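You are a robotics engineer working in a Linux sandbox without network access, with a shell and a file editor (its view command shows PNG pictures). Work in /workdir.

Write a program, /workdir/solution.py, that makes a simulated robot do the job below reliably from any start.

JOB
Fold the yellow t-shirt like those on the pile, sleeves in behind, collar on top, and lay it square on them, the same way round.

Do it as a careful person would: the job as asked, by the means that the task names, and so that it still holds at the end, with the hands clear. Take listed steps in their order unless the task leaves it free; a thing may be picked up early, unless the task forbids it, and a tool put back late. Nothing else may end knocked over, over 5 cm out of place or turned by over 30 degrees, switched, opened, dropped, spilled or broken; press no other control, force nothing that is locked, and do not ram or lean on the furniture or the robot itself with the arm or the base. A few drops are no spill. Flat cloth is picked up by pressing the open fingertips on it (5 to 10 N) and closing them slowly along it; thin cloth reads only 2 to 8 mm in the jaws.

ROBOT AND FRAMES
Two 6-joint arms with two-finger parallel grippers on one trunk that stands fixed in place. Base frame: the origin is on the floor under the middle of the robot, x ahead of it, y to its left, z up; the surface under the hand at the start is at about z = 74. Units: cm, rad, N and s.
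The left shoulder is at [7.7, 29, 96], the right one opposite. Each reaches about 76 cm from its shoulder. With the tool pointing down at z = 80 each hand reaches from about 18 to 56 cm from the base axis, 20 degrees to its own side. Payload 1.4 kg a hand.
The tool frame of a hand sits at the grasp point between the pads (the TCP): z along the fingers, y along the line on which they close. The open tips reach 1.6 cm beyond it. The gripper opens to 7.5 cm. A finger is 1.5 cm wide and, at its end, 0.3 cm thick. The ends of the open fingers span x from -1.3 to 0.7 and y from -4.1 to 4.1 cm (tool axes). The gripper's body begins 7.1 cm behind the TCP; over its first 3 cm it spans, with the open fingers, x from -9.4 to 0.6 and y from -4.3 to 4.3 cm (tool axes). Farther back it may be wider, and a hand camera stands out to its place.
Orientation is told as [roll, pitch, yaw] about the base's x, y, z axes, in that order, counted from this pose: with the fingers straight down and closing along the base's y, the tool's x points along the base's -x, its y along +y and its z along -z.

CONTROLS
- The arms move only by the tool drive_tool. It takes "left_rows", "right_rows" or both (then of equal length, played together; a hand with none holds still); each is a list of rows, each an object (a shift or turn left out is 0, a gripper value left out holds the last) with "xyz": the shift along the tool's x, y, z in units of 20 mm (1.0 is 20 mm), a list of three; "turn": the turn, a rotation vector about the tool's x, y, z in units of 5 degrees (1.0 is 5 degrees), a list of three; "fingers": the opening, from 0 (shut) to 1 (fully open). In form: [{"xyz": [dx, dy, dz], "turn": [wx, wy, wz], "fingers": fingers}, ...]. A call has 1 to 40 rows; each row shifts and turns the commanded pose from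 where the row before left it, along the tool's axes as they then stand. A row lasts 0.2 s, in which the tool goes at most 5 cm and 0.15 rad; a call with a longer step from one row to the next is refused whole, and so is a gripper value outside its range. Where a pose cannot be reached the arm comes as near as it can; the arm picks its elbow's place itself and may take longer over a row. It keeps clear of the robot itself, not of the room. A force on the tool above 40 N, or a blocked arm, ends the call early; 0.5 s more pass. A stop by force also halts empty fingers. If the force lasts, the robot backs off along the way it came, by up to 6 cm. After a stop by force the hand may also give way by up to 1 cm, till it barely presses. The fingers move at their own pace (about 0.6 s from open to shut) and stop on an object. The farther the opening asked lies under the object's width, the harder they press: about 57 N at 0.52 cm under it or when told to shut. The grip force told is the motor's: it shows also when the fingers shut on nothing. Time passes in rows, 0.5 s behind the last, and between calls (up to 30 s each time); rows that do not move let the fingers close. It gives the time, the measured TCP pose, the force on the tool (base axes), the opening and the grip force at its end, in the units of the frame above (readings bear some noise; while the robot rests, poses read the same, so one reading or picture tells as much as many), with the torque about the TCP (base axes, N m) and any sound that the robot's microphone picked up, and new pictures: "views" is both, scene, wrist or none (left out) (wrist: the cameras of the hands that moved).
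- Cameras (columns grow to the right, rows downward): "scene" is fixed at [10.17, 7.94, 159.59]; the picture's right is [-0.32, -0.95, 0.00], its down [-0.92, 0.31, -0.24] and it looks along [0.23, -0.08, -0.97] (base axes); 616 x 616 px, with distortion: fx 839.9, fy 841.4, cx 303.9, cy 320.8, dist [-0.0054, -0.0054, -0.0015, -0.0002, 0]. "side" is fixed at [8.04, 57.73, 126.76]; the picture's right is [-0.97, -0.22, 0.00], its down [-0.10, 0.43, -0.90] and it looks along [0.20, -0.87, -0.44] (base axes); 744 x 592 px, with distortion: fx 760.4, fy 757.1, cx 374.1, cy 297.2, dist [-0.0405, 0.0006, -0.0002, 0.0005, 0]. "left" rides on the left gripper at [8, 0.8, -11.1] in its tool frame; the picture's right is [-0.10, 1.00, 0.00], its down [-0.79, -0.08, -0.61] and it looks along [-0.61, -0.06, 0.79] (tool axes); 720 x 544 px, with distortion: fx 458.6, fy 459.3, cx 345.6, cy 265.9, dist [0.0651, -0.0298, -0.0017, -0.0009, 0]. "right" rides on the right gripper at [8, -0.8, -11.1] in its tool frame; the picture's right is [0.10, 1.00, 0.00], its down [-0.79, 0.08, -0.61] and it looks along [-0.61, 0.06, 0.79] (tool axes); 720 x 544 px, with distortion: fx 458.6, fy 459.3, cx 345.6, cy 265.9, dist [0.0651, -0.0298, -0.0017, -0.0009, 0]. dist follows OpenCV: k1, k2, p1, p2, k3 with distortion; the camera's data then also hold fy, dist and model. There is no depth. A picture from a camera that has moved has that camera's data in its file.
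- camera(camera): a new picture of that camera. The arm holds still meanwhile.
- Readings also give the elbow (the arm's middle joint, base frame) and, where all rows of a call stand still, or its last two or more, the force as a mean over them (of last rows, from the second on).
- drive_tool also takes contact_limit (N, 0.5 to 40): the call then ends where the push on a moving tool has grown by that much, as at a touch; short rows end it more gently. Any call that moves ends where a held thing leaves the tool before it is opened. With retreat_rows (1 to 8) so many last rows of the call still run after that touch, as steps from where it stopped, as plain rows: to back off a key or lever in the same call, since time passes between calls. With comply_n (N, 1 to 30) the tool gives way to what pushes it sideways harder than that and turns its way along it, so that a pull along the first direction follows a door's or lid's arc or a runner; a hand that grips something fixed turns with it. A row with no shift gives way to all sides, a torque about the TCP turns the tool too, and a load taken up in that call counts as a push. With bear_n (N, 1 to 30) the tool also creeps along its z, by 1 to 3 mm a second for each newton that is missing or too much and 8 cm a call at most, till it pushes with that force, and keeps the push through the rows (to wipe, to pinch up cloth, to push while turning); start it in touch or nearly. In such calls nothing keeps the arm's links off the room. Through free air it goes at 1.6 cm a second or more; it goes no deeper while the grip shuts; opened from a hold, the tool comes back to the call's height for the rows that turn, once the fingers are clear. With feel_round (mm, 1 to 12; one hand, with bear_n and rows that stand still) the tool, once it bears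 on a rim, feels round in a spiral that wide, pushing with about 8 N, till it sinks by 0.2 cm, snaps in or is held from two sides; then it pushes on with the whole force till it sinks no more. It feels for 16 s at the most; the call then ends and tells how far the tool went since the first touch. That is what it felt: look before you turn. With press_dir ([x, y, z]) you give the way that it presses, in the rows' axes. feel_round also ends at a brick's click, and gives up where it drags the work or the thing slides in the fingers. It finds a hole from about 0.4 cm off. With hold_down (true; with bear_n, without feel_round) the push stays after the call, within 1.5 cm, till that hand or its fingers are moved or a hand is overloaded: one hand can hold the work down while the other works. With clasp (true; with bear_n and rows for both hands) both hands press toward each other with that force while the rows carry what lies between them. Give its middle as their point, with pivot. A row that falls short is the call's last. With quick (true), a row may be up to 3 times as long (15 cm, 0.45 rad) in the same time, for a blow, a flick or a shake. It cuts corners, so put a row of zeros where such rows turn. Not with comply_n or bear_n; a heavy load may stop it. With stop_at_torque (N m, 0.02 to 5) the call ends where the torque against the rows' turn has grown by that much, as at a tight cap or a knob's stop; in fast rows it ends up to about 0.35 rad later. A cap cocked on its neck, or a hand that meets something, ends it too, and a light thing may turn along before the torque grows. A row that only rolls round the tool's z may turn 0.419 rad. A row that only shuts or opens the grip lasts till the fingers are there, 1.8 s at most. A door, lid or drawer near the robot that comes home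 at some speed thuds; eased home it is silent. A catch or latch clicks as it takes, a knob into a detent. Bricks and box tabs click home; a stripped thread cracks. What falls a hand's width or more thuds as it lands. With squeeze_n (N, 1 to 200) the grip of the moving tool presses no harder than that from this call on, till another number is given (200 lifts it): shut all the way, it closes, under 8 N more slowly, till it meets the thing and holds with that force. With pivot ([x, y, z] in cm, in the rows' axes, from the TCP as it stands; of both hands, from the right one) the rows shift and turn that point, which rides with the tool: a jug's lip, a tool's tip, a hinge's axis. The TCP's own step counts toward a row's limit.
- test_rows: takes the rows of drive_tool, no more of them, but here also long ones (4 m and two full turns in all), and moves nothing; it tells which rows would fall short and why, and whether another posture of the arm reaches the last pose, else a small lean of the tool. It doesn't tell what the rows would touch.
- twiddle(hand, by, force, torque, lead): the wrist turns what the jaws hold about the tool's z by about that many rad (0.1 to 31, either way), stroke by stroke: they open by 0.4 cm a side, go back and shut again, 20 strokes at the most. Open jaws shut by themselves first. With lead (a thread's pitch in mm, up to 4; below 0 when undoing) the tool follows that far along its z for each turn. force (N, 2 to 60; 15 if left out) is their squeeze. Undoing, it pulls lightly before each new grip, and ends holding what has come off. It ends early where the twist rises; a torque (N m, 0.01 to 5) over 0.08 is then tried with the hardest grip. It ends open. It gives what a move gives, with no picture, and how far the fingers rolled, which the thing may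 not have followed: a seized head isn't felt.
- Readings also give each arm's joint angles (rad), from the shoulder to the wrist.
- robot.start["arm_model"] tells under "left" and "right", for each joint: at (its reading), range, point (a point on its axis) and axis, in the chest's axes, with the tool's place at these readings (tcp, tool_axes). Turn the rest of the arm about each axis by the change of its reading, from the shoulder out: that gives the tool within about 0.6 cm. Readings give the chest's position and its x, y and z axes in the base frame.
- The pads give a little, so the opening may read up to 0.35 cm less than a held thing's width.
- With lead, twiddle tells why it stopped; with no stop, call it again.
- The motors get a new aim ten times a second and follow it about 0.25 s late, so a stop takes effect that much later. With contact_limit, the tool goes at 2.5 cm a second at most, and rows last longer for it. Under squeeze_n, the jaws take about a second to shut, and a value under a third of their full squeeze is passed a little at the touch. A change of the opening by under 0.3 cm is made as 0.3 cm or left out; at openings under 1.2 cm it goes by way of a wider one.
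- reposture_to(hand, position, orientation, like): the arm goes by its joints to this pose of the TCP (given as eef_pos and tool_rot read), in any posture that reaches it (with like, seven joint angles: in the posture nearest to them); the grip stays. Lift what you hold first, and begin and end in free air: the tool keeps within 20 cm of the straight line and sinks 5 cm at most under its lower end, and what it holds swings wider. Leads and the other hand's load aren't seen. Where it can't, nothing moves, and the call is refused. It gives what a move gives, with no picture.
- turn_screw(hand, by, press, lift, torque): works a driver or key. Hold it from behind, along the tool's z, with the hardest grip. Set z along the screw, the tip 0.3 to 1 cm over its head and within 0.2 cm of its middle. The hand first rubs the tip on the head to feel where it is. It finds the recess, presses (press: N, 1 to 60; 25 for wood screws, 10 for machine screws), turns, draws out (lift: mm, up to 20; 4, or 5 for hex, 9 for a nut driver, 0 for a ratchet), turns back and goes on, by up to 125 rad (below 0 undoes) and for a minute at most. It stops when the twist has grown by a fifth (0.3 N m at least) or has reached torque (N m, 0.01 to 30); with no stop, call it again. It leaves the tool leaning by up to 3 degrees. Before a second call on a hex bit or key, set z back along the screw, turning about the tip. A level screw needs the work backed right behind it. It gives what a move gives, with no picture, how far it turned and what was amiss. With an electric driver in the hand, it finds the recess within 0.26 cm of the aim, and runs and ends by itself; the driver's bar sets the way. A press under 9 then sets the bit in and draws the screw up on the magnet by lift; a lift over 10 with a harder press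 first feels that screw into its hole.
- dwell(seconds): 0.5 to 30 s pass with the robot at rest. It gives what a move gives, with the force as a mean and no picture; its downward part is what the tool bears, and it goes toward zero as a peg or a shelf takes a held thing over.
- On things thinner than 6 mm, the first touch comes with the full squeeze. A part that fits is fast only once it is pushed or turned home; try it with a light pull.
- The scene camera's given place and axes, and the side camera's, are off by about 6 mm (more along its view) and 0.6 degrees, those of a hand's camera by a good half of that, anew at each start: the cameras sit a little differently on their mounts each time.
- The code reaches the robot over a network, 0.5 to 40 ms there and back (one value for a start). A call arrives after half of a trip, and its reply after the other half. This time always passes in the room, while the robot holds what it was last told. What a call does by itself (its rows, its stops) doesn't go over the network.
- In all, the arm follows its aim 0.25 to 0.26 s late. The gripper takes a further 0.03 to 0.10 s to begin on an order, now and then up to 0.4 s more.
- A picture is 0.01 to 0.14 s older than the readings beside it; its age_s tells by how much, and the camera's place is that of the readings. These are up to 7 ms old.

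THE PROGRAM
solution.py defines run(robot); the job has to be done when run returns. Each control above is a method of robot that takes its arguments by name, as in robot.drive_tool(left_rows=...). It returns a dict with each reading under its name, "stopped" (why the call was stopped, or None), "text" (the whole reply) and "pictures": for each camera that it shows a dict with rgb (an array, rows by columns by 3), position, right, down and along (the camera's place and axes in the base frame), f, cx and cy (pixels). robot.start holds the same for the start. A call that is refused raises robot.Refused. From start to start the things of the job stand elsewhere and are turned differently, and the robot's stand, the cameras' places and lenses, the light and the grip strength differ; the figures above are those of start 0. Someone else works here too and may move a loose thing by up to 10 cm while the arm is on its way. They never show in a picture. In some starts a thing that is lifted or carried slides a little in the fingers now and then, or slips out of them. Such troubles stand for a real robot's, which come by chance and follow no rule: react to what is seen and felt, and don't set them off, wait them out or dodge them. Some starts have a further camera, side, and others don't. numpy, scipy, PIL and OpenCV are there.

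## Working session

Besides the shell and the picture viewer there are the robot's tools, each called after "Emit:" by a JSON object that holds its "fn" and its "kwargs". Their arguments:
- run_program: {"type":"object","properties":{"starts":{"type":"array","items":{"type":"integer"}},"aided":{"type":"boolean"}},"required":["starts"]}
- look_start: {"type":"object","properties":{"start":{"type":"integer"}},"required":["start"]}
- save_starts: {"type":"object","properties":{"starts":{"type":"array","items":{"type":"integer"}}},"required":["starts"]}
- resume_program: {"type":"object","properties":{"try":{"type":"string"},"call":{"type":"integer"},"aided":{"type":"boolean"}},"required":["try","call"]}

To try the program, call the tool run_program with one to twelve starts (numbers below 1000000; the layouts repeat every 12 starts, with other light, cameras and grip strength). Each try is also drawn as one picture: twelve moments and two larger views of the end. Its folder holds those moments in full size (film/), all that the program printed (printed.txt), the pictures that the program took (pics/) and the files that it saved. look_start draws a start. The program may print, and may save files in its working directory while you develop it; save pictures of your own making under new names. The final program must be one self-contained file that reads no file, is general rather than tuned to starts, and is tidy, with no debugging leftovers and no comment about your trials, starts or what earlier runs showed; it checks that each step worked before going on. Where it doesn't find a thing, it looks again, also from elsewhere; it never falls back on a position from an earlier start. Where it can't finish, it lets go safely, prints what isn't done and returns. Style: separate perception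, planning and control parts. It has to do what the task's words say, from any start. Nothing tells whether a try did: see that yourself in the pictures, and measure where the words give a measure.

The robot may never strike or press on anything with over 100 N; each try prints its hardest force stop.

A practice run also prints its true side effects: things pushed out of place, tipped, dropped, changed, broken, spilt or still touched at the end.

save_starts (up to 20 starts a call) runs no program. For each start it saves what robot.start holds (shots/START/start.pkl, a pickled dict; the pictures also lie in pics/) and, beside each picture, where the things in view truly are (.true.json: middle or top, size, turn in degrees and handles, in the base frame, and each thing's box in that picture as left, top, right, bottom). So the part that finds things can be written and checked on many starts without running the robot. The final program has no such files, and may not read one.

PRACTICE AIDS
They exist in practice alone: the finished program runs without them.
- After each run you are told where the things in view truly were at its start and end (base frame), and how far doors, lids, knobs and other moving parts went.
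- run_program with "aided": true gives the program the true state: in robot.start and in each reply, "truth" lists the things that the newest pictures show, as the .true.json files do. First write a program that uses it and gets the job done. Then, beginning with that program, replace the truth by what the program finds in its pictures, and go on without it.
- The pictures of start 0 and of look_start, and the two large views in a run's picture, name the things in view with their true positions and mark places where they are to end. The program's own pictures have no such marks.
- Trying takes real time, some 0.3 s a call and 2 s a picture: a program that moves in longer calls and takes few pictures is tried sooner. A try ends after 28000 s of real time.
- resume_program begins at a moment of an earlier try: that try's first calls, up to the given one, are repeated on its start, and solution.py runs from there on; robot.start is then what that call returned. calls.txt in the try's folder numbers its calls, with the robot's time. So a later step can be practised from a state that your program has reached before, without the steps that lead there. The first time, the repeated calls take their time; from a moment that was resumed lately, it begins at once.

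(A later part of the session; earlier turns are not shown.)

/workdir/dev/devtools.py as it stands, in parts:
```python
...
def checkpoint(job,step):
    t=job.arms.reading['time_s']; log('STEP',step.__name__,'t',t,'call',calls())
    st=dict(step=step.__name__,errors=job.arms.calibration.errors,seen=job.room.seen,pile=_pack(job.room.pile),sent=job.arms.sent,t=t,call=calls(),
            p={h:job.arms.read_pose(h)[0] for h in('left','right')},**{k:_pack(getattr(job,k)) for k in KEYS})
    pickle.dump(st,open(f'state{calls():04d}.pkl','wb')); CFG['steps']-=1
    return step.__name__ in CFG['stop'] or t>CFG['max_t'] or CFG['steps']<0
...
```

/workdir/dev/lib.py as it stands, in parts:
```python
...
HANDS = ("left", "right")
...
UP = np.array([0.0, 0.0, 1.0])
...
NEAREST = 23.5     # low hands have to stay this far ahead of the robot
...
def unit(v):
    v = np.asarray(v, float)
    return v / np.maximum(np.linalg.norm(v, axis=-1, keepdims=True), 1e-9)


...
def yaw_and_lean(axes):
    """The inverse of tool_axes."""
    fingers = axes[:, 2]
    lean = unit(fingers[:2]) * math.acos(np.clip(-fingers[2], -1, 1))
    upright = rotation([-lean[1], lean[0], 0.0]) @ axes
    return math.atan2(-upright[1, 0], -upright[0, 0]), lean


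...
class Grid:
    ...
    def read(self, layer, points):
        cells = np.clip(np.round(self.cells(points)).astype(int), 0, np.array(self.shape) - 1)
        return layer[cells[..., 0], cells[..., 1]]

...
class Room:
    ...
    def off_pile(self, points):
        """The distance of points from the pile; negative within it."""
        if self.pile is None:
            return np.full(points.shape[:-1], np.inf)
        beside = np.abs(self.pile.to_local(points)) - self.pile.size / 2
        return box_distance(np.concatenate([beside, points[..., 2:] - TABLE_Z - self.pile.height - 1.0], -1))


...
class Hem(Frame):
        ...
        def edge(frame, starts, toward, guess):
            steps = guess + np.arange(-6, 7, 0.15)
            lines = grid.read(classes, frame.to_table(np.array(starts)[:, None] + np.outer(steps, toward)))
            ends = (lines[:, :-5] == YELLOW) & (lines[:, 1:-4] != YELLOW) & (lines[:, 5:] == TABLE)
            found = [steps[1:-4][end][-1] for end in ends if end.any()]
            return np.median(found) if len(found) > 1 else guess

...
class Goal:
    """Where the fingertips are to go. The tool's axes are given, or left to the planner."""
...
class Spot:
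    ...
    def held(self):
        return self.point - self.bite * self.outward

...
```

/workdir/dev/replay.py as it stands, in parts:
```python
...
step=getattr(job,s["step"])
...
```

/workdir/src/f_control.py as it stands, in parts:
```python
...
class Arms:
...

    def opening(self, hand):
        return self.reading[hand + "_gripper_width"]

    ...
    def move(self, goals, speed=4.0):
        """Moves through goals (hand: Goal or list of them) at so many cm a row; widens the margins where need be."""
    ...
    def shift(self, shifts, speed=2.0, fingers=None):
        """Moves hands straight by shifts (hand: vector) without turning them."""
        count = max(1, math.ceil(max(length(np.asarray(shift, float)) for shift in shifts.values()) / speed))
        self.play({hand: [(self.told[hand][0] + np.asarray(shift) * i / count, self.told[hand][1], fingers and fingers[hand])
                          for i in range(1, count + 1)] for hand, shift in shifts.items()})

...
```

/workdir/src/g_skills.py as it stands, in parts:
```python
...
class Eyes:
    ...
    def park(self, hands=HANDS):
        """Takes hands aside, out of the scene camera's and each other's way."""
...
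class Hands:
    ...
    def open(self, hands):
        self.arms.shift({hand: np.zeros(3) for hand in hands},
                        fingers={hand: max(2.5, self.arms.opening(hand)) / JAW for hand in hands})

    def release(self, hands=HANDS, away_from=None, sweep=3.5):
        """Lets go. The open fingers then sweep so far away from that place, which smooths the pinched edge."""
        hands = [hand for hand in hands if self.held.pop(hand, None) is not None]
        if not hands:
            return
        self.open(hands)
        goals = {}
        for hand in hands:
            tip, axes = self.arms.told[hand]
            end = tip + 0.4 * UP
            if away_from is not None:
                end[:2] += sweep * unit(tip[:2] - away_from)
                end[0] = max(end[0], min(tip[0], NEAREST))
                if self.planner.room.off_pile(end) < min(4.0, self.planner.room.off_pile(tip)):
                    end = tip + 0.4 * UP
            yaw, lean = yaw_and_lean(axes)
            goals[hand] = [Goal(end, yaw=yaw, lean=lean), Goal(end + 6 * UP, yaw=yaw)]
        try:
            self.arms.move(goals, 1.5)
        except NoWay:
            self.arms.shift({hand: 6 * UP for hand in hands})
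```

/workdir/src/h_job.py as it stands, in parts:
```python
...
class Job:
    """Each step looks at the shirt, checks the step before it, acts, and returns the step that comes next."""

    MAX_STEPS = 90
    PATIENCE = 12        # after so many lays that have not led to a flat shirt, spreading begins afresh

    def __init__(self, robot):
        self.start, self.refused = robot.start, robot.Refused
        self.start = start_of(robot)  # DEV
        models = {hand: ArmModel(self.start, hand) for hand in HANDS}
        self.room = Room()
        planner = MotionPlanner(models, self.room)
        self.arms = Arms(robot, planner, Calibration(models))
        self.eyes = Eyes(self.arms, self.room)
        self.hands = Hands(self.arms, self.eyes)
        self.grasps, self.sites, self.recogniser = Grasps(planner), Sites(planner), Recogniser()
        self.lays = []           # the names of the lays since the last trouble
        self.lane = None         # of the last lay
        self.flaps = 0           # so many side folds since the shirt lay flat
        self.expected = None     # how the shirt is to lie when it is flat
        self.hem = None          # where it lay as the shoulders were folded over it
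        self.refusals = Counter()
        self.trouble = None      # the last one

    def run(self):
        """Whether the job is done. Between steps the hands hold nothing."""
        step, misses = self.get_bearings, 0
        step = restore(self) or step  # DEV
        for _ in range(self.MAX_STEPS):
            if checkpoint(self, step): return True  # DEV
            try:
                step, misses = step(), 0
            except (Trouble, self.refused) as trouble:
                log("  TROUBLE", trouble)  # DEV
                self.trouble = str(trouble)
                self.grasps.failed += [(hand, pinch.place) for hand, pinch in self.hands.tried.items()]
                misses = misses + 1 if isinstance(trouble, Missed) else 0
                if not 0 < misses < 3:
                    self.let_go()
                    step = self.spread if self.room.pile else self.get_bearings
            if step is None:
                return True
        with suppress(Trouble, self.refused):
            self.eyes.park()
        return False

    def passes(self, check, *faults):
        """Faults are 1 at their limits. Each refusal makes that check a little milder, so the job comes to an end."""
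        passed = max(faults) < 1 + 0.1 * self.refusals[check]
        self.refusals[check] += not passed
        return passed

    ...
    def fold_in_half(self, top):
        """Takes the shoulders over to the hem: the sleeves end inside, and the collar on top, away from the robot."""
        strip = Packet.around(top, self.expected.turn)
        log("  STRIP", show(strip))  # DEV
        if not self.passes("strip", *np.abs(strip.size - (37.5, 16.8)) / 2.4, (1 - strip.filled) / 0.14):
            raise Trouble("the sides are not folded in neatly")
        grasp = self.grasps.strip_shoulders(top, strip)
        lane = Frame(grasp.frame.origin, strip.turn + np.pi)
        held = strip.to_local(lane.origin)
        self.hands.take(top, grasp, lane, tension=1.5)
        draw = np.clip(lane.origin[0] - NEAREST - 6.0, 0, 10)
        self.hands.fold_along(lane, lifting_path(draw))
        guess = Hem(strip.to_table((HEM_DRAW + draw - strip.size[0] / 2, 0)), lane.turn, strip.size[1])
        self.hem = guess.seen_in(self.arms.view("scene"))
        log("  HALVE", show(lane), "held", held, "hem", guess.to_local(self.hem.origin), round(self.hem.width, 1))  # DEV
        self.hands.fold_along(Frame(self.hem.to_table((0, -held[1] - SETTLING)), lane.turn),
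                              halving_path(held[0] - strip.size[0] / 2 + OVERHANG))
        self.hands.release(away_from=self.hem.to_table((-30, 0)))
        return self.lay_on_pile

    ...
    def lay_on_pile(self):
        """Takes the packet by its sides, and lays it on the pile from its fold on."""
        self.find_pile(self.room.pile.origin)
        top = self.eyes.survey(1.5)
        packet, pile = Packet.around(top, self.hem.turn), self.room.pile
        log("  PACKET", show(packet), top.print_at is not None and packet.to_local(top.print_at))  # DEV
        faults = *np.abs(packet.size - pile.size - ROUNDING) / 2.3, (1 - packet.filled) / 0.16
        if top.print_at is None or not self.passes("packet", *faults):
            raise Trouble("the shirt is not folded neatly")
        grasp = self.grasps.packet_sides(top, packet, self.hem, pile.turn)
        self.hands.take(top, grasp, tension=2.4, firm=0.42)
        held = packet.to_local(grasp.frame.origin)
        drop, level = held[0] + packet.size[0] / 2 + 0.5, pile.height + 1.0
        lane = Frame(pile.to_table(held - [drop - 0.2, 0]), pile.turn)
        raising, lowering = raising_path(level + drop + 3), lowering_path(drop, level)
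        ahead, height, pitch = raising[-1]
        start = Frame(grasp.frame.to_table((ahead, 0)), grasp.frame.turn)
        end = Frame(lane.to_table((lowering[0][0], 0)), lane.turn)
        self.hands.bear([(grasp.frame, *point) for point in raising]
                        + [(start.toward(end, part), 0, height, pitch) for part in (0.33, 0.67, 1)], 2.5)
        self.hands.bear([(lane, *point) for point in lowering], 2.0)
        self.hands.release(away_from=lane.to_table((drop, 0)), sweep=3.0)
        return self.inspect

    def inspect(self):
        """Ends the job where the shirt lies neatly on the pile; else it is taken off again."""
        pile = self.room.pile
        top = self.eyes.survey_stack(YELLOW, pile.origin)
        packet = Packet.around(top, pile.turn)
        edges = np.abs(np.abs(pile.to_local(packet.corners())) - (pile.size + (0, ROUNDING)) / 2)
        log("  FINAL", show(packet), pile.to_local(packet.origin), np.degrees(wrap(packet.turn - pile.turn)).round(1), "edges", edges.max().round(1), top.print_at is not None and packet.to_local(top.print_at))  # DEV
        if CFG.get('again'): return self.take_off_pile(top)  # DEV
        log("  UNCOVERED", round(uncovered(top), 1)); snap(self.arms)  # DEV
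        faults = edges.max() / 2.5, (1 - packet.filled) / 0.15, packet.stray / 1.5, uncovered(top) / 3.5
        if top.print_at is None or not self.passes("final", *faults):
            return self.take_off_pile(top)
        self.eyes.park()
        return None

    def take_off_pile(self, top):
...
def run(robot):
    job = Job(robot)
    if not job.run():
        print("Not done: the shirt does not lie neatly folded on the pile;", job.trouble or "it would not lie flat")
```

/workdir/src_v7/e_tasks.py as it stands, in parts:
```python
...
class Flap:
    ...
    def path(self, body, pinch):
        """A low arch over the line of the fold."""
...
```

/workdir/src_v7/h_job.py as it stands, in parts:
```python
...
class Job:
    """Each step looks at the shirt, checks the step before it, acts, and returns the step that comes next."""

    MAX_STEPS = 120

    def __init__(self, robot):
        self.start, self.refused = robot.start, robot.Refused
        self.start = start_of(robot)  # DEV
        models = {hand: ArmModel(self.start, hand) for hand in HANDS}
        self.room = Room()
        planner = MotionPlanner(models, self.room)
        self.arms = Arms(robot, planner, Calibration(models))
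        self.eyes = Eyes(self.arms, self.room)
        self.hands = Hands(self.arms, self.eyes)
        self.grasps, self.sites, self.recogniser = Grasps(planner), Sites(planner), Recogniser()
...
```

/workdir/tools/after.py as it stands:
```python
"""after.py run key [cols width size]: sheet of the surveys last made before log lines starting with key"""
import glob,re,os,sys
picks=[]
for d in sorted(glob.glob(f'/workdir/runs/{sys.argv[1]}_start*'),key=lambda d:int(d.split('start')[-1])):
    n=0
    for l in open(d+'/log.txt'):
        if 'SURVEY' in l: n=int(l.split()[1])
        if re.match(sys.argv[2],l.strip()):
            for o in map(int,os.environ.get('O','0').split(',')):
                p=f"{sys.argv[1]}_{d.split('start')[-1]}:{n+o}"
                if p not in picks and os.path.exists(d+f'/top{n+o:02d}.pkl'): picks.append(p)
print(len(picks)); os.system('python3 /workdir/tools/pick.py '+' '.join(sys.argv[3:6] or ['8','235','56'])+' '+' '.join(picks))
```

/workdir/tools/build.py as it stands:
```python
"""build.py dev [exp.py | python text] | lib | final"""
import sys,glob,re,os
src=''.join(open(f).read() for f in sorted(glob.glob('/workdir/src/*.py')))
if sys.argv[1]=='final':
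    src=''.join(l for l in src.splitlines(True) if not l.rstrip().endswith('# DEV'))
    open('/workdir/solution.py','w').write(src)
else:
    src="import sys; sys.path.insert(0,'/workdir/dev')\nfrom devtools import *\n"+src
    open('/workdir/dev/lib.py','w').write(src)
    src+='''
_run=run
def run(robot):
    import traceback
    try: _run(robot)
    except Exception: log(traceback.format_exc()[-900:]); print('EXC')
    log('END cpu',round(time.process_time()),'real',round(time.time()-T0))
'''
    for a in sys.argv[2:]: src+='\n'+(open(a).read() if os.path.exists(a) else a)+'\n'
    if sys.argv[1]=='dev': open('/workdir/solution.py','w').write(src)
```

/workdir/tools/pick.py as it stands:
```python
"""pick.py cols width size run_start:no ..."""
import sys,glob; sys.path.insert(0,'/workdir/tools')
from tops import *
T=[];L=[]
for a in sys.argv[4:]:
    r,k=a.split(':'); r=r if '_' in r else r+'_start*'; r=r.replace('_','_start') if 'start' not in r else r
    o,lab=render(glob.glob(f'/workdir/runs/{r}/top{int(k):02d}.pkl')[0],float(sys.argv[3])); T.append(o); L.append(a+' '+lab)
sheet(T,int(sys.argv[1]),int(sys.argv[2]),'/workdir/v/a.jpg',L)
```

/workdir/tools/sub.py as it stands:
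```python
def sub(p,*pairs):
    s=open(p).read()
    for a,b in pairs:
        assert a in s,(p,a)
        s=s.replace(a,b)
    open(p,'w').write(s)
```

```bash
cd /workdir && python3 - <<'E'
import sys; sys.path.insert(0,'tools')
from sub import sub
s=open('src/g_skills.py').read()
i=s.index('    def release(self')
s=s[:i]+'''    def retreat(self, hand, away_from, sweep):
        """Goals that take open fingers so far away from that place, though not toward the pile, and then up."""
        tip, axes = self.arms.told[hand]
        end = tip + 0.4 * UP
        if away_from is not None:
            end[:2] += sweep * unit(tip[:2] - away_from)
            end[0] = max(end[0], min(tip[0], NEAREST))
            if self.planner.room.off_pile(end) < min(4.0, self.planner.room.off_pile(tip)):
                end = tip + 0.4 * UP
        yaw, lean = yaw_and_lean(axes)
        return [Goal(end, yaw=yaw, lean=lean), Goal(end + 6 * UP, yaw=yaw)]

    def release(self, hands=HANDS, away_from=None, sweep=3.5):
        """Lets go. The open fingers then sweep outward where they can, which smooths the pinched edge."""
        hands = [hand for hand in hands if self.held.pop(hand, None) is not None]
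        if not hands:
            return None
        self.open(hands)
        for sweeping in (hands, hands[:1], hands[1:]):
            with suppress(NoWay):
                return self.arms.move({hand: self.retreat(hand, away_from, sweep * (hand in sweeping)) for hand in hands}, 1.5)
        return self.arms.shift({hand: 6 * UP for hand in hands})
'''
open('src/g_skills.py','w').write(s)
sub('src/f_control.py',('''    def opening(self, hand):''','''    def time(self):
        return self.reading["time_s"]

    def opening(self, hand):'''))
sub('src/h_job.py',
('''    MAX_STEPS = 90
''','''    MAX_STEPS = 120
    LAST_ROUND = 1800    # s; from then on the shirt is not unfolded again
    LAST_LAY = 2050      # s; from then on it is not spread any further
'''),
('''        self.trouble = None      # the last one
''','''        self.trouble = "the shirt would not lie flat"      # the last one
        self.done = False
'''),
('''        """Whether the job is done. Between steps the hands hold nothing."""''','''        """Takes step after step. Between steps the hands hold nothing."""'''),
("            if checkpoint(self, step): return True  # DEV\n","            if checkpoint(self, step): return  # DEV\n"),
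("            except (Trouble, self.refused) as trouble:","            except (Trouble, ValueError, self.refused) as trouble:"),
('''                log("  TROUBLE", trouble)  # DEV
''','''                log("  TROUBLE", trouble, __import__("traceback").format_exc() if isinstance(trouble, ValueError) else "")  # DEV
'''),
('''            if step is None:
                return True
        with suppress(Trouble, self.refused):
            self.eyes.park()
        return False
''','''            if step is None or step == self.spread and self.arms.time() > self.LAST_LAY:
                break
        with suppress(Trouble, self.refused):
            self.eyes.park()

    @property
    def last_round(self):
        return self.arms.time() > self.LAST_ROUND
'''),
('''        if not self.passes("strip", *np.abs(strip.size - (37.5, 16.8)) / 2.4, (1 - strip.filled) / 0.14):
''','''        faults = *np.abs(strip.size - (37.5, 16.8)) / 2.4, (1 - strip.filled) / 0.14
        if not self.passes("strip", *faults) and not self.last_round:
'''),
('''        if top.print_at is None or not self.passes("packet", *faults):''','''        if top.print_at is None or not self.passes("packet", *faults) and not self.last_round:'''),
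('''        if top.print_at is None or not self.passes("final", *faults):
            return self.take_off_pile(top)
        self.eyes.park()
        return None
''','''        self.done = top.print_at is not None and self.passes("final", *faults)
        self.trouble = "its edges do not match the pile's"
        return None if self.done or self.last_round else self.take_off_pile(top)
'''),
('''    if not job.run():
        print("Not done: the shirt does not lie neatly folded on the pile;", job.trouble or "it would not lie flat")''',
'''    job.run()
    if not job.done:
        print("Not done: the shirt does not lie neatly folded on the pile. The last trouble:", job.trouble)'''))
E
python3 tools/build.py dev "CFG['max_t']=880"; (python3 dev/replay.py 106 63 10 13 > /tmp/r1.txt 2>&1 & python3 dev/replay.py 106 70 5 10 > /tmp/r2.txt 2>&1; wait; python3 dev/replay.py 105 48 12 15 > /tmp/r3.txt 2>&1 & python3 dev/replay.py 106 62 12 13 > /tmp/r4.txt 2>&1; wait); cat /tmp/r[1-4].txt | grep -vE "^t=|close|HELD|GAP|weak" | cut -c1-150
```

```text
--- top 10
  FLAT (42.7,7.3,177) folds[] misfit 1.02 [24. 25.] None
  AGAIN 0.8 35.6
  SEEN ('(43.4,8.9,172) folds[(262, 13.2)] misfit 0.98', -1) (44.5,8.4,183) 0.36 -1
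  option hem 0.8 -3 0.96
  option side 13.3 -80 0.82
  option side 45.8 77 0.91
  LAY hem (25.5,3.0,0) 0.7
  pinch {'left': (array([59. , 18.5]), 10.0, array([ 19., -15.])), 'right': (array([57.9, -4.9]), 0.0, array([22., 20.]))} 0.76
  RELANE (25.5,3.0,0) 0.7
--- top 11
  SEEN None (57.2,5.5,139) 0.34 -1
  APEX 35.8 0.6
  LAY apex (25.5,3.0,0) 1.4
  pinch {'left': (array([54.7, 18.8]), 0.0, array([0., 0.])), 'right': (array([ 35.4, -11.4]), -10.0, array([29., -8.]))} 0.65
  RELANE (25.5,3.0,0) 1.4
--- top 12
  SEEN ('(27.4,7.9,322) folds[(218, 3.1)] misfit 0.52', -1) (26.8,7.9,323) 0.18 -1
  option shoulders 18.0 142 1.02
  option side 3.7 65 0.8
  LAY side (25.5,3.0,0) 7.2
  pinch {'left': (array([27.3, 27.9]), 20.0, array([-17.,  -4.])), 'right': (array([45.6, 19.3]), -60.0, array([14., 46.]))} 3.74
  RELANE (25.5,3.0,0) 7.1
--- top 13
  SEEN ('(43.0,3.6,284) folds[(103, 10.9)] misfit 1.10', -1) (42.6,3.9,291) 0.3 -1
  option shoulders 3.7 106 1.03
  option side 22.9 179 1.09
  LAY shoulders (28.5,7.5,0) 3.1
  pinch {'left': (array([ 36.5, -11.4]), -30.0, array([ 37., -30.])), 'right': (array([59., -5.]), 20.0, array([16., 45.]))} 3.68
  violation 1.62
  violation 2.82
  violation 4.12
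  IN TURN left 0.0 1.62
  IN TURN right 0.0 1.62
TROUBLE no safe way for the arms
--- top 5
  SEEN None (57.7,22.6,192) 0.35 -1
  ENDS 33.3 0.3
  LAY ends (36.0,27.0,0) 7.0
  pinch {'left': (array([45.7, 45.7]), 0.0, array([0., 0.])), 'right': (array([44.1, 12.5]), 10.0, array([22., 10.]))} 0.33
  RELANE (36.0,27.0,0) 7.0
--- top 6
  SEEN None (48.0,33.7,173) 0.37 -1
  APEX 34.7 0.9
  LAY apex (37.5,33.0,340) 19.1
  pinch {'left': (array([52.8, 46.8]), 0.0, array([ 0., 18.])), 'right': (array([30.9, 19.9]), -20.0, array([-17.,  17.]))} 0.87
  RELANE (36.0,30.0,345) 21.7
  violation 2.13
  violation 3.33
  violation 4.63
  SHORTER 1.0
--- top 7
  SEEN None (40.4,41.1,341) 0.29 -1
  APEX 29.4 1.0
  LAY apex (40.5,33.0,335) 17.3
  pinch {'left': (array([56.4, 40.3]), -10.0, array([10., 22.])), 'right': (array([43.6, 13.8]), 10.0, array([36., -5.]))} 0.96
  RELANE (36.0,30.0,345) 21.7
  violation 1.96
  violation 3.16
  violation 4.35
  SHORTER 1.0
--- top 8
  SEEN None (53.0,25.8,210) 0.31 -1
  pinch {'left': (array([50.2, 45.8]), 0.0, array([ 6., -1.]))} 0.03
  LAY tip (42.0,10.5,80)
--- top 9
  SEEN None (30.9,31.9,284) 0.56 1
  pinch {'left': (array([37.6, 51.7]), 0.0, array([0., 0.]))} 0.02
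  LAY tip (42.0,10.5,80)
--- top 10
  SEEN None (52.7,36.9,191) 0.33 -1
  ENDS 34.6 0.6
  LAY ends (36.0,27.0,0) 7.0
  pinch {'left': (array([48.9, 48.1]), 0.0, array([ 5., -3.])), 'right': (array([42.9, 14. ]), 10.0, array([30., -1.]))} 0.57
  RELANE (36.0,27.0,0) 7.0
--- top 12
  WIDTHS 9.0/8.7 8.9/8.8 8.7/9.3 8.5/9.7 8.2/10.1 8.0/10.7
  STRIP (42.4,2.5,184) size [38.7 18.5] h0.6 fill 0.95 stray 0.9
  pinch {'left': (array([27.6,  7.7]), -1.0, array([-10., -35.])), 'right': (array([27.5, -5. ]), 10.0, array([-4., 12.]))} 1.06
  HALVE (27.6,1.3,4) held [14.9  0.2] hem [-5.9 -2.3] 16.4
--- top 14
  PACKET (47.2,2.2,5) size [19.8 18.9] h1.5 fill 0.94 stray 0.4 [-0.1  0.3]
  overhang [ 3.  -0.4] bites [5.7 3.7]
  pinch {'left': (array([51.3,  6.4]), 0.0, array([  1., -14.])), 'right': (array([52.1, -3.2]), -2.0, array([11., 15.]))} 0.13
--- top 15
  FINAL (37.2,-35.4,342) size [18.7 18.6] h8.5 fill 0.95 stray 0.3 [-0.1  0. ] 1.0 edges 0.5 [-0.2  0.5]
  UNCOVERED -0.0
--- top 12
  SEEN ('(41.6,-0.7,353) folds[(278, 6.4)] misfit 1.13', 1) (40.7,1.2,0) 0.32 1
  option shoulders 0.9 1 0.81
  option hem 1.1 7 0.61
  option side 2.2 -88 0.99
  LAY shoulders (28.5,10.5,0) 3.3
  pinch {'left': (array([53.2, 12.6]), -20.0, array([  3., -18.])), 'right': (array([53.5, -5.9]), 0.0, array([12., 21.]))} 0.91
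  RELANE (28.5,10.5,0) 3.2
--- top 13
  FLAT (39.9,5.7,182) folds[] misfit 1.76 [0. 0.] [48.8  1.5]
  AGAIN 2.22 37.4
  SEEN ('(41.8,-0.5,353) folds[(278, 6.6)] misfit 1.09', 1) (40.9,1.4,359) 0.31 1
  option hem 1.2 8 0.62
  option side 2.3 -86 1.0
  corner [-19.   14.1] left 0.2 -1.5
  corner [-19.   14.1] right 1.3 -0.4
  corner [ 7.5 22.4] left 0.0 2.3
  corner [ 7.5 22.4] right 2.0 4.3
  corner [-19.  -14.1] left 0.3 2.7
  corner [-19.  -14.1] right 0.0 4.7
  pinch {'left': (array([25.1, 13.2]), 0.0, array([-14., -11.]))} 0.25
  LAY corner (25.5,33.0,300)
```

```bash
cd /workdir && python3 tools/build.py dev "CFG['max_t']=1000" && rm -rf src_v9 && cp -r src src_v10
```

```text
(no output)
```

Emit:
{"fn": "run_program", "kwargs": {"starts": [74,75,77,81,82,83,94,95,106,107,118,119], "aided": true}}

```text
start 74: the program ran to its end; ended at 638 s after 418 calls; force stops 0; side effects: none; picture: runs/107_start74/film.png
truly, at the start (base frame, cm): yellow t-shirt middle [36.7, 1.5, 76.2], its own corners (two of the hem, then the upper outer ends) [[32.2, -4.2, 75.7], [31.8, -1.0, 74.1], [37.6, -1.3, 74.1], [29.4, 10.5, 74.1]], the middle of its top edge [39.8, 3.7, 74.4], 23% lying open; folded red t-shirt middle [31.5, -24.2, 79.1], turned -86.0 degrees; folded white t-shirt middle [31.4, -24.6, 77.0], turned -85.0 degrees; folded blue t-shirt middle [32.0, -24.2, 75.0], turned -88.0 degrees
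truly, at the end (base frame, cm): yellow t-shirt middle [29.5, -26.8, 81.8], its own corners (two of the hem, then the upper outer ends) [[38.3, -17.7, 80.7], [37.4, -30.3, 81.4], [29.8, -24.8, 82.9], [31.0, -26.5, 80.8]], the middle of its top edge [38.4, -31.9, 83.0], 26% lying open; folded red t-shirt middle [31.5, -24.2, 79.1], turned -86.0 degrees; folded white t-shirt middle [31.4, -24.6, 77.0], turned -85.0 degrees; folded blue t-shirt middle [32.0, -24.2, 75.0], turned -88.0 degrees; twine spool middle [35.8, -79.5, 77.7], turned -90.0 degrees; clothes basket middle [63.8, -46.5, 78.2], turned -90.0 degrees

start 75: the program ran to its end; ended at 721 s after 457 calls; force stops 0; side effects: none; picture: runs/107_start75/film.png
truly, at the start (base frame, cm): yellow t-shirt middle [43.5, 0.5, 76.2], its own corners (two of the hem, then the upper outer ends) [[36.8, -2.3, 75.7], [38.0, 0.7, 74.1], [43.0, -2.4, 74.1], [41.3, 11.9, 74.1]], the middle of its top edge [47.3, 1.0, 74.4], 23% lying open; folded red t-shirt middle [40.1, -31.5, 79.1], turned -122.0 degrees; folded white t-shirt middle [39.2, -32.0, 77.0], turned -120.0 degrees; folded blue t-shirt middle [39.9, -31.6, 75.0], turned -123.0 degrees
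truly, at the end (base frame, cm): yellow t-shirt middle [39.8, -32.2, 81.3], its own corners (two of the hem, then the upper outer ends) [[49.4, -30.2, 80.8], [42.0, -39.9, 80.9], [41.0, -39.9, 81.1], [43.9, -30.2, 81.0]], the middle of its top edge [48.8, -36.4, 80.2], 30% lying open; folded red t-shirt middle [40.2, -31.5, 79.1], turned -121.0 degrees; folded white t-shirt middle [39.2, -32.0, 77.0], turned -120.0 degrees; folded blue t-shirt middle [39.9, -31.6, 75.0], turned -123.0 degrees

start 77: the program ran to its end; ended at 1021 s after 610 calls; force stops 0; side effects: none; picture: runs/107_start77/film.png
truly, at the start (base frame, cm): yellow t-shirt middle [38.1, -11.4, 76.2], its own corners (two of the hem, then the upper outer ends) [[31.6, -14.7, 75.7], [32.6, -11.6, 74.1], [37.8, -14.3, 74.1], [35.1, -0.2, 74.1]], the middle of its top edge [41.9, -10.6, 74.4], 24% lying open; folded red t-shirt middle [29.7, -39.1, 79.1], turned -88.0 degrees; folded white t-shirt middle [29.7, -39.6, 77.0], turned -87.0 degrees; folded blue t-shirt middle [30.2, -39.1, 75.0], turned -90.0 degrees
truly, at the end (base frame, cm): yellow t-shirt middle [39.6, 0.5, 74.4], its own corners (two of the hem, then the upper outer ends) [[49.7, 20.1, 74.2], [24.0, 17.8, 75.0], [27.1, -13.4, 75.5], [61.9, -3.1, 74.1]], the middle of its top edge [42.1, -15.5, 74.3], 89% lying open; folded red t-shirt middle [29.7, -39.1, 79.1], turned -88.0 degrees; folded white t-shirt middle [29.7, -39.6, 77.0], turned -87.0 degrees; folded blue t-shirt middle [30.2, -39.1, 75.0], turned -90.0 degrees
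Not done: the shirt does not lie neatly folded on the pile. The last trouble: its edges do not match the pile's

start 81: the program ran to its end; ended at 644 s after 428 calls; force stops 0; side effects: none; picture: runs/107_start81/film.png
truly, at the start (base frame, cm): yellow t-shirt middle [52.8, 6.5, 76.2], its own corners (two of the hem, then the upper outer ends) [[46.9, 2.3, 75.7], [47.4, 5.5, 74.1], [52.9, 3.6, 74.1], [48.2, 17.1, 74.1]], the middle of its top edge [56.4, 7.8, 74.4], 23% lying open; folded red t-shirt middle [43.4, -25.6, 79.1], turned -90.0 degrees; folded white t-shirt middle [43.4, -26.2, 77.0], turned -89.0 degrees; folded blue t-shirt middle [43.9, -25.7, 75.0], turned -91.0 degrees
truly, at the end (base frame, cm): yellow t-shirt middle [43.3, -24.7, 81.6], its own corners (two of the hem, then the upper outer ends) [[49.5, -18.9, 80.7], [49.9, -34.8, 80.6], [46.2, -22.2, 81.9], [45.0, -24.1, 80.7]], the middle of its top edge [52.3, -24.0, 80.3], 28% lying open; folded red t-shirt middle [43.4, -25.6, 79.1], turned -90.0 degrees; folded white t-shirt middle [43.4, -26.2, 77.0], turned -89.0 degrees; folded blue t-shirt middle [43.9, -25.7, 75.0], turned -91.0 degrees

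start 82: the program ran to its end; ended at 543 s after 354 calls; force stops 0; side effects: none; picture: runs/107_start82/film.png
truly, at the start (base frame, cm): yellow t-shirt middle [50.9, 33.1, 76.2], its own corners (two of the hem, then the upper outer ends) [[45.5, 28.3, 75.7], [45.7, 31.5, 74.1], [51.4, 30.3, 74.1], [45.0, 43.2, 74.1]], the middle of its top edge [54.3, 34.9, 74.4], 23% lying open; folded red t-shirt middle [51.7, -7.2, 79.1], turned -61.0 degrees; folded white t-shirt middle [51.8, -8.0, 77.0], turned -60.0 degrees; folded blue t-shirt middle [52.0, -7.1, 75.0], turned -63.0 degrees
truly, at the end (base frame, cm): yellow t-shirt middle [51.1, -7.8, 81.7], its own corners (two of the hem, then the upper outer ends) [[53.8, 2.1, 80.6], [59.5, -11.5, 81.2], [54.9, -5.3, 80.9], [49.5, -7.9, 80.5]], the middle of its top edge [57.5, -0.3, 80.6], 29% lying open; twine spool middle [55.8, -49.5, 77.7], turned -90.0 degrees

start 83: the program ran to its end; ended at 1015 s after 623 calls; force stops 0; side effects: none; picture: runs/107_start83/film.png
truly, at the start (base frame, cm): yellow t-shirt middle [30.7, 9.6, 76.2], its own corners (two of the hem, then the upper outer ends) [[27.5, 3.1, 75.7], [26.5, 6.1, 74.1], [32.2, 7.2, 74.1], [21.5, 16.7, 74.1]], the middle of its top edge [33.2, 12.5, 74.4], 24% lying open; folded red t-shirt middle [59.1, -8.7, 79.1], turned -27.0 degrees; folded white t-shirt middle [59.3, -8.9, 77.0], turned -26.0 degrees; folded blue t-shirt middle [59.0, -8.1, 75.0], turned -29.0 degrees
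truly, at the end (base frame, cm): yellow t-shirt middle [59.2, -9.7, 81.7], its own corners (two of the hem, then the upper outer ends) [[52.2, 0.2, 81.6], [66.1, -6.9, 80.4], [60.8, -8.2, 80.6], [51.6, -10.5, 81.5]], the middle of its top edge [62.3, 0.3, 80.3], 28% lying open

start 94: the program ran to its end; ended at 543 s after 368 calls; force stops 0; side effects: none; picture: runs/107_start94/film.png
truly, at the start (base frame, cm): yellow t-shirt middle [50.9, 33.1, 76.2], its own corners (two of the hem, then the upper outer ends) [[45.5, 28.3, 75.7], [45.7, 31.5, 74.1], [51.4, 30.3, 74.1], [45.0, 43.2, 74.1]], the middle of its top edge [54.3, 34.9, 74.4], 23% lying open; folded red t-shirt middle [51.7, -7.2, 79.1], turned -61.0 degrees; folded white t-shirt middle [51.8, -8.0, 77.0], turned -60.0 degrees; folded blue t-shirt middle [52.0, -7.1, 75.0], turned -63.0 degrees
truly, at the end (base frame, cm): yellow t-shirt middle [51.9, -7.1, 81.6], its own corners (two of the hem, then the upper outer ends) [[55.9, 1.1, 81.6], [58.3, -14.3, 83.2], [54.6, -4.0, 81.0], [53.2, -6.4, 80.5]], the middle of its top edge [59.1, -0.9, 80.3], 29% lying open; twine spool middle [55.8, -49.5, 77.7], turned -90.0 degrees

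start 95: the program ran to its end; ended at 1025 s after 670 calls; force stops 1, the hardest at 40 N; side effects: none; picture: runs/107_start95/film.png
truly, at the start (base frame, cm): yellow t-shirt middle [30.7, 9.6, 76.2], its own corners (two of the hem, then the upper outer ends) [[27.5, 3.1, 75.7], [26.5, 6.1, 74.1], [32.2, 7.2, 74.1], [21.5, 16.7, 74.1]], the middle of its top edge [33.2, 12.5, 74.4], 24% lying open; folded red t-shirt middle [59.1, -8.7, 79.1], turned -27.0 degrees; folded white t-shirt middle [59.3, -8.9, 77.0], turned -26.0 degrees; folded blue t-shirt middle [59.0, -8.1, 75.0], turned -29.0 degrees
truly, at the end (base frame, cm): yellow t-shirt middle [41.2, 20.7, 74.5], its own corners (two of the hem, then the upper outer ends) [[59.8, 36.0, 75.1], [60.8, 8.8, 74.2], [34.4, -1.1, 75.1], [33.3, 38.6, 74.1]], the middle of its top edge [25.3, 19.9, 74.2], 92% lying open; folded red t-shirt middle [59.1, -8.7, 79.1], turned -27.0 degrees; folded blue t-shirt middle [59.0, -8.1, 75.0], turned -29.0 degrees; folded white t-shirt middle [59.3, -8.9, 77.0], turned -26.0 degrees
Not done: the shirt does not lie neatly folded on the pile. The last trouble: a move ended early: stopped in row 1 (right hand): the force on the tool passed its limit at 40 N (the readings are from after the stop); the commanded pose is now the measured one

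start 106: the program ran to its end; ended at 1028 s after 644 calls; force stops 0; side effects: none; picture: runs/107_start106/film.png
truly, at the start (base frame, cm): yellow t-shirt middle [50.9, 33.1, 76.2], its own corners (two of the hem, then the upper outer ends) [[45.5, 28.3, 75.7], [45.7, 31.5, 74.1], [51.4, 30.3, 74.1], [45.0, 43.2, 74.1]], the middle of its top edge [54.3, 34.9, 74.4], 23% lying open; folded red t-shirt middle [51.7, -7.2, 79.1], turned -61.0 degrees; folded white t-shirt middle [51.8, -8.0, 77.0], turned -60.0 degrees; folded blue t-shirt middle [52.0, -7.1, 75.0], turned -63.0 degrees
truly, at the end (base frame, cm): yellow t-shirt middle [51.4, -7.2, 81.5], its own corners (two of the hem, then the upper outer ends) [[53.1, 3.7, 81.1], [61.4, -9.9, 80.5], [51.6, -3.6, 81.2], [50.9, -7.4, 81.2]], the middle of its top edge [58.4, -2.1, 80.3], 28% lying open; folded red t-shirt middle [51.7, -7.2, 79.1], turned -61.0 degrees; folded white t-shirt middle [51.8, -8.0, 77.0], turned -60.0 degrees; folded blue t-shirt middle [52.0, -7.1, 75.0], turned -63.0 degrees; clothes basket middle [83.8, -16.5, 78.2], turned -90.0 degrees
Not done: the shirt does not lie neatly folded on the pile. The last trouble: the shirt would not lie flat

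start 107: the program ran to its end; ended at 1009 s after 629 calls; force stops 0; side effects: none; picture: runs/107_start107/film.png
truly, at the start (base frame, cm): yellow t-shirt middle [30.7, 9.6, 76.2], its own corners (two of the hem, then the upper outer ends) [[27.5, 3.1, 75.7], [26.5, 6.1, 74.1], [32.2, 7.2, 74.1], [21.5, 16.7, 74.1]], the middle of its top edge [33.2, 12.5, 74.4], 24% lying open; folded red t-shirt middle [59.1, -8.7, 79.1], turned -27.0 degrees; folded white t-shirt middle [59.3, -8.9, 77.0], turned -26.0 degrees; folded blue t-shirt middle [59.0, -8.1, 75.0], turned -29.0 degrees
truly, at the end (base frame, cm): yellow t-shirt middle [45.3, 21.1, 74.8], its own corners (two of the hem, then the upper outer ends) [[61.9, 23.8, 75.1], [63.2, 13.7, 74.9], [35.4, 23.5, 75.1], [39.7, 20.1, 76.5]], the middle of its top edge [28.0, 20.6, 74.2], 52% lying open; clothes basket middle [85.1, 5.2, 78.2], turned -45.0 degrees; folded red t-shirt middle [59.1, -8.7, 79.1], turned -27.0 degrees; folded blue t-shirt middle [59.0, -8.1, 75.0], turned -29.0 degrees; folded white t-shirt middle [59.3, -8.9, 77.0], turned -26.0 degrees
Not done: the shirt does not lie neatly folded on the pile. The last trouble: the shirt is not folded neatly

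start 118: the program ran to its end; ended at 1034 s after 647 calls; force stops 0; side effects: none; picture: runs/107_start118/film.png
truly, at the start (base frame, cm): yellow t-shirt middle [50.9, 33.1, 76.2], its own corners (two of the hem, then the upper outer ends) [[45.5, 28.3, 75.7], [45.7, 31.5, 74.1], [51.4, 30.3, 74.1], [45.0, 43.2, 74.1]], the middle of its top edge [54.3, 34.9, 74.4], 23% lying open; folded red t-shirt middle [51.7, -7.2, 79.1], turned -61.0 degrees; folded white t-shirt middle [51.8, -8.0, 77.0], turned -60.0 degrees; folded blue t-shirt middle [52.0, -7.1, 75.0], turned -63.0 degrees
truly, at the end (base frame, cm): yellow t-shirt middle [52.4, 23.4, 74.8], its own corners (two of the hem, then the upper outer ends) [[72.6, 24.6, 76.6], [68.9, 10.7, 75.3], [43.8, 29.5, 75.6], [44.1, 22.6, 75.7]], the middle of its top edge [35.7, 24.3, 74.2], 52% lying open; folded red t-shirt middle [51.7, -7.2, 79.1], turned -61.0 degrees; folded blue t-shirt middle [52.0, -7.1, 75.0], turned -63.0 degrees; folded white t-shirt middle [51.8, -8.0, 77.0], turned -60.0 degrees; twine spool middle [55.8, -49.5, 77.7], turned -90.0 degrees; clothes basket middle [83.8, -16.5, 78.2], turned -90.0 degrees
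Not done: the shirt does not lie neatly folded on the pile. The last trouble: the shirt slipped out of the fingers

start 119: the program ran to its end; ended at 1037 s after 671 calls; force stops 0; side effects: none; picture: runs/107_start119/film.png
truly, at the start (base frame, cm): yellow t-shirt middle [30.7, 9.6, 76.2], its own corners (two of the hem, then the upper outer ends) [[27.5, 3.1, 75.7], [26.5, 6.1, 74.1], [32.2, 7.2, 74.1], [21.5, 16.7, 74.1]], the middle of its top edge [33.2, 12.5, 74.4], 24% lying open; folded red t-shirt middle [59.1, -8.7, 79.1], turned -27.0 degrees; folded white t-shirt middle [59.3, -8.9, 77.0], turned -26.0 degrees; folded blue t-shirt middle [59.0, -8.1, 75.0], turned -29.0 degrees
truly, at the end (base frame, cm): yellow t-shirt middle [48.0, 19.8, 75.4], its own corners (two of the hem, then the upper outer ends) [[57.5, 24.3, 74.7], [54.0, 13.9, 75.1], [52.7, 11.4, 75.0], [49.6, 24.4, 74.8]], the middle of its top edge [55.8, 18.8, 74.7], 29% lying open; folded red t-shirt middle [59.1, -8.7, 79.1], turned -27.0 degrees; folded white t-shirt middle [59.3, -8.9, 77.0], turned -26.0 degrees; folded blue t-shirt middle [59.0, -8.1, 75.0], turned -29.0 degrees; clothes basket middle [85.1, 5.2, 78.2], turned -45.0 degrees
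Not done: the shirt does not lie neatly folded on the pile. The last trouble: its edges do not match the pile's
```

```bash
cd /workdir && L=800 python3 tools/brief.py 107; python3 tools/judge.py 107; python3 tools/after.py 107 'FINAL' 6 320 32
```

```text
74: AABKBS@196[0.62@221]S@221[0.43@256]ff~~~ !a pinch took no hold!  half@333 P@357~~ FIN size [17.5 18.2] h8.0 fill 0.87 stray 0.5 [-1.  -1.4] -1.0 edges 1.7 [ 0.3 -3.7] |t618.7 cpu 71 real 2245
75: AABCS@168 !no safe way for the arms! HS@227[1.61@260]HS@284[0.64@323]S@323[0.30@346]fff half@388 P@408 FIN size [19.2 18.7] h8.0 fill 0.92 stray 0.2 [ 0.4 -0.7] 2.0 edges 1.5 [1.5 0.6] |t696.7 cpu 83 real 2602
77: AABH~KBHS@234~[1.04@262]S@262[1.01@285]S@285[0.89@308]HS@333[0.93@357]S@357[0.68@378]S@378[0.36@400]ffff half@456 P@476 FIN size [21. 18.] h8.5 fill 0.82 stray 0.5 [1.  0.5] -11.0 edges 3.8 [ 0.2 -0.1]AABC |t1021.4 cpu 111 real 3769
81: AABKBDHS@269[0.50@296]S@296[0.32@323]ff half@359 P@379 FIN size [19.4 19. ] h8.5 fill 0.85 stray 0.9 [0.4 0.4] 4.0 edges 1.6 [0.2 0.8] |t620.8 cpu 76 real 2307
82: AABS@137[1.44@164]S@164[1.43@186]S@186[0.32@209]ffff half@285 P@305 FIN size [17.4 18.5] h9.0 fill 0.89 stray 0.4 [-1.2 -0.3] 4.0 edges 2.3 [1.5 0.9] |t520.1 cpu 61 real 1990
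83: AABKBH~~S@228[0.75@252]S@252[0.30@275]fff half@317 P@337 FIN size [19.  18.7] h7.5 fill 0.93 stray 0.5 [-0.1  1.1] 10.0 edges 2.9 [0.3 0. ]AABS@451[1.10@473]S@473[0.50@496]fff~~ half@538 P@566 FIN size [19.  18.7] h8.0 fill 0.86 stray 0.3 [-0.1 -0.5] 12.0 edges 2.6 [ 1.6 -0.2] |t982.6 cpu 105 real 3774
94: AABKBS@218[0.30@257]fff half@299 P@319 FIN size [17.7 18.3] h8.5 fill 0.91 stray 0.7 [ 0.4 -0.7] 3.0 edges 1.5 [0.9 1.1] |t520.3 cpu 63 real 1794
95: AABKBHS@252[1.71@284]CS@321<< !no safe way for the arms! KBDH~ !a move ended early: stopped in row 1 (ri! S@485[1.30@518]S@518[0.97@556]S@556[0.72@594]DS@632 |t1025.0 cpu 131 real 3384
106: AS@98[1.81@122]DDS@190[1.44@230]KBAABD<KBS@425[1.56@447]KBS@495[0.64@526]S@526[0.46@549]fff half@591 P@611 |t1028.4 cpu 124 real 3631
107: AABDH~~~ !a pinch took no hold! CKBS@272[0.35@300]fff half@342 P@362~~~ !a pinch took no hold!  P@401 !the shirt is not folded neatly! AABDKBS@546[0.28@573]ffff |t1008.9 cpu 109 real 3610
118: AABHD<D~~~ !a pinch took no hold! AABKBS@350[0.49@377]ff~ !the shirt slipped out of the fingers! AABKBS@527[0.57@565]S@565[0.50@589]fff |t1033.9 cpu 119 real 3577
119: AAB !no safe way for the arms!  HOME  !no safe way for the arms!  HOME KBHHS@289[0.41@316]fff half@380 P@404~~ FIN size [18.3 17.9] h7.5 fill 0.86 stray 0.7 [0.8 0.2] 12.0 edges 3.0 [-0.1  1. ]AAB~~S@544[0.70@570]S@570[0.43@601]ff half@647 |t1037.1 cpu 119 real 3513
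74 # 16 corners [[-10.1, -9.0], [6.6, -11.2], [7.1, 7.1], [-7.9, 7.3]] ctr [-2.2 -2.5] neck [ 6.3 -8.2] top 4.6 open 0.26 hem [[7.2, 6.0], [5.5, -6.5]] | size [17.5 18.2] h8.0 fill 0.87 stray 0.5 [-1.  -1.4] -1.0 edges 1.7 [ 0.3 -3.7]
75 # 19 corners [[-8.7, -9.9], [9.4, -8.6], [9.2, 8.3], [-8.4, 8.4]] ctr [ 0.  -0.8] neck [9.9 0.2] top 3.4 open 0.3 hem [[7.2, 5.9], [5.9, -6.3]] | size [19.2 18.7] h8.0 fill 0.92 stray 0.2 [ 0.4 -0.7] 2.0 edges 1.5 [1.5 0.6]
77 # 24 corners [[-10.3, -4.7], [8.0, -8.4], [8.3, 7.6], [-8.0, 9.3]] ctr [-1.7  1.1] neck [ 8.4 -0.6] top 5.1 open 0.27 hem [[5.7, 2.0], [-3.6, 6.5]] | size [21. 18.] h8.5 fill 0.82 stray 0.5 [1.  0.5] -11.0 edges 3.8 [ 0.2 -0.1]
81 # 17 corners [[-7.7, -8.1], [9.2, -7.8], [7.7, 10.0], [-8.4, 8.4]] ctr [-0.1  0.9] neck [8.9 1.6] top 4.2 open 0.28 hem [[6.1, 6.7], [6.5, -9.2]] | size [19.4 19. ] h8.5 fill 0.85 stray 0.9 [0.4 0.4] 4.0 edges 1.6 [0.2 0.8]
82 # 16 corners [[-7.1, -9.5], [9.4, -7.7], [6.9, 9.8], [-10.6, 7.0]] ctr [-0.8 -0.2] neck [8.4 3.2] top 5.0 open 0.29 hem [[6.3, 7.1], [4.7, -7.5]] | size [17.4 18.5] h9.0 fill 0.89 stray 0.4 [-1.2 -0.3] 4.0 edges 2.3 [1.5 0.9]
83 # 17 corners [[-8.4, -8.3], [8.6, -5.9], [6.5, 11.4], [-10.0, 8.8]] ctr [-1.   1.7] neck [8.1 4. ] top 4.2 open 0.29 hem [[6.3, 7.1], [6.6, -3.9]] | size [19.  18.7] h7.5 fill 0.93 stray 0.5 [-0.1  1.1] 10.0 edges 2.9 [0.3 0. ]
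83 # 28 corners [[-7.5, -9.5], [10.2, -6.9], [8.5, 8.2], [-9.9, 5.2]] ctr [-0.9 -0.7] neck [9.4 1.1] top 4.5 open 0.28 hem [[4.8, 10.1], [4.7, -5.6]] | size [19.  18.7] h8.0 fill 0.86 stray 0.3 [-0.1 -0.5] 12.0 edges 2.6 [ 1.6 -0.2]
94 # 15 corners [[-6.5, -9.7], [10.2, -8.2], [8.8, 8.7], [-8.9, 8.0]] ctr [ 0.2 -0. ] neck [9.5 1.9] top 4.7 open 0.29 hem [[7.7, 5.2], [2.3, -9.4]] | size [17.7 18.3] h8.5 fill 0.91 stray 0.7 [ 0.4 -0.7] 3.0 edges 1.5 [0.9 1.1]
119 # 17 corners [[-5.8, -8.8], [8.8, -6.9], [6.8, 10.1], [-9.4, 6.8]] ctr [-0.3  0.6] neck [8.1 5.2] top 3.9 open 0.25 hem [[7.1, 8.0], [6.0, -7.0]] | size [18.3 17.9] h7.5 fill 0.86 stray 0.7 [0.8 0.2] 12.0 edges 3.0 [-0.1  1. ]
9
```

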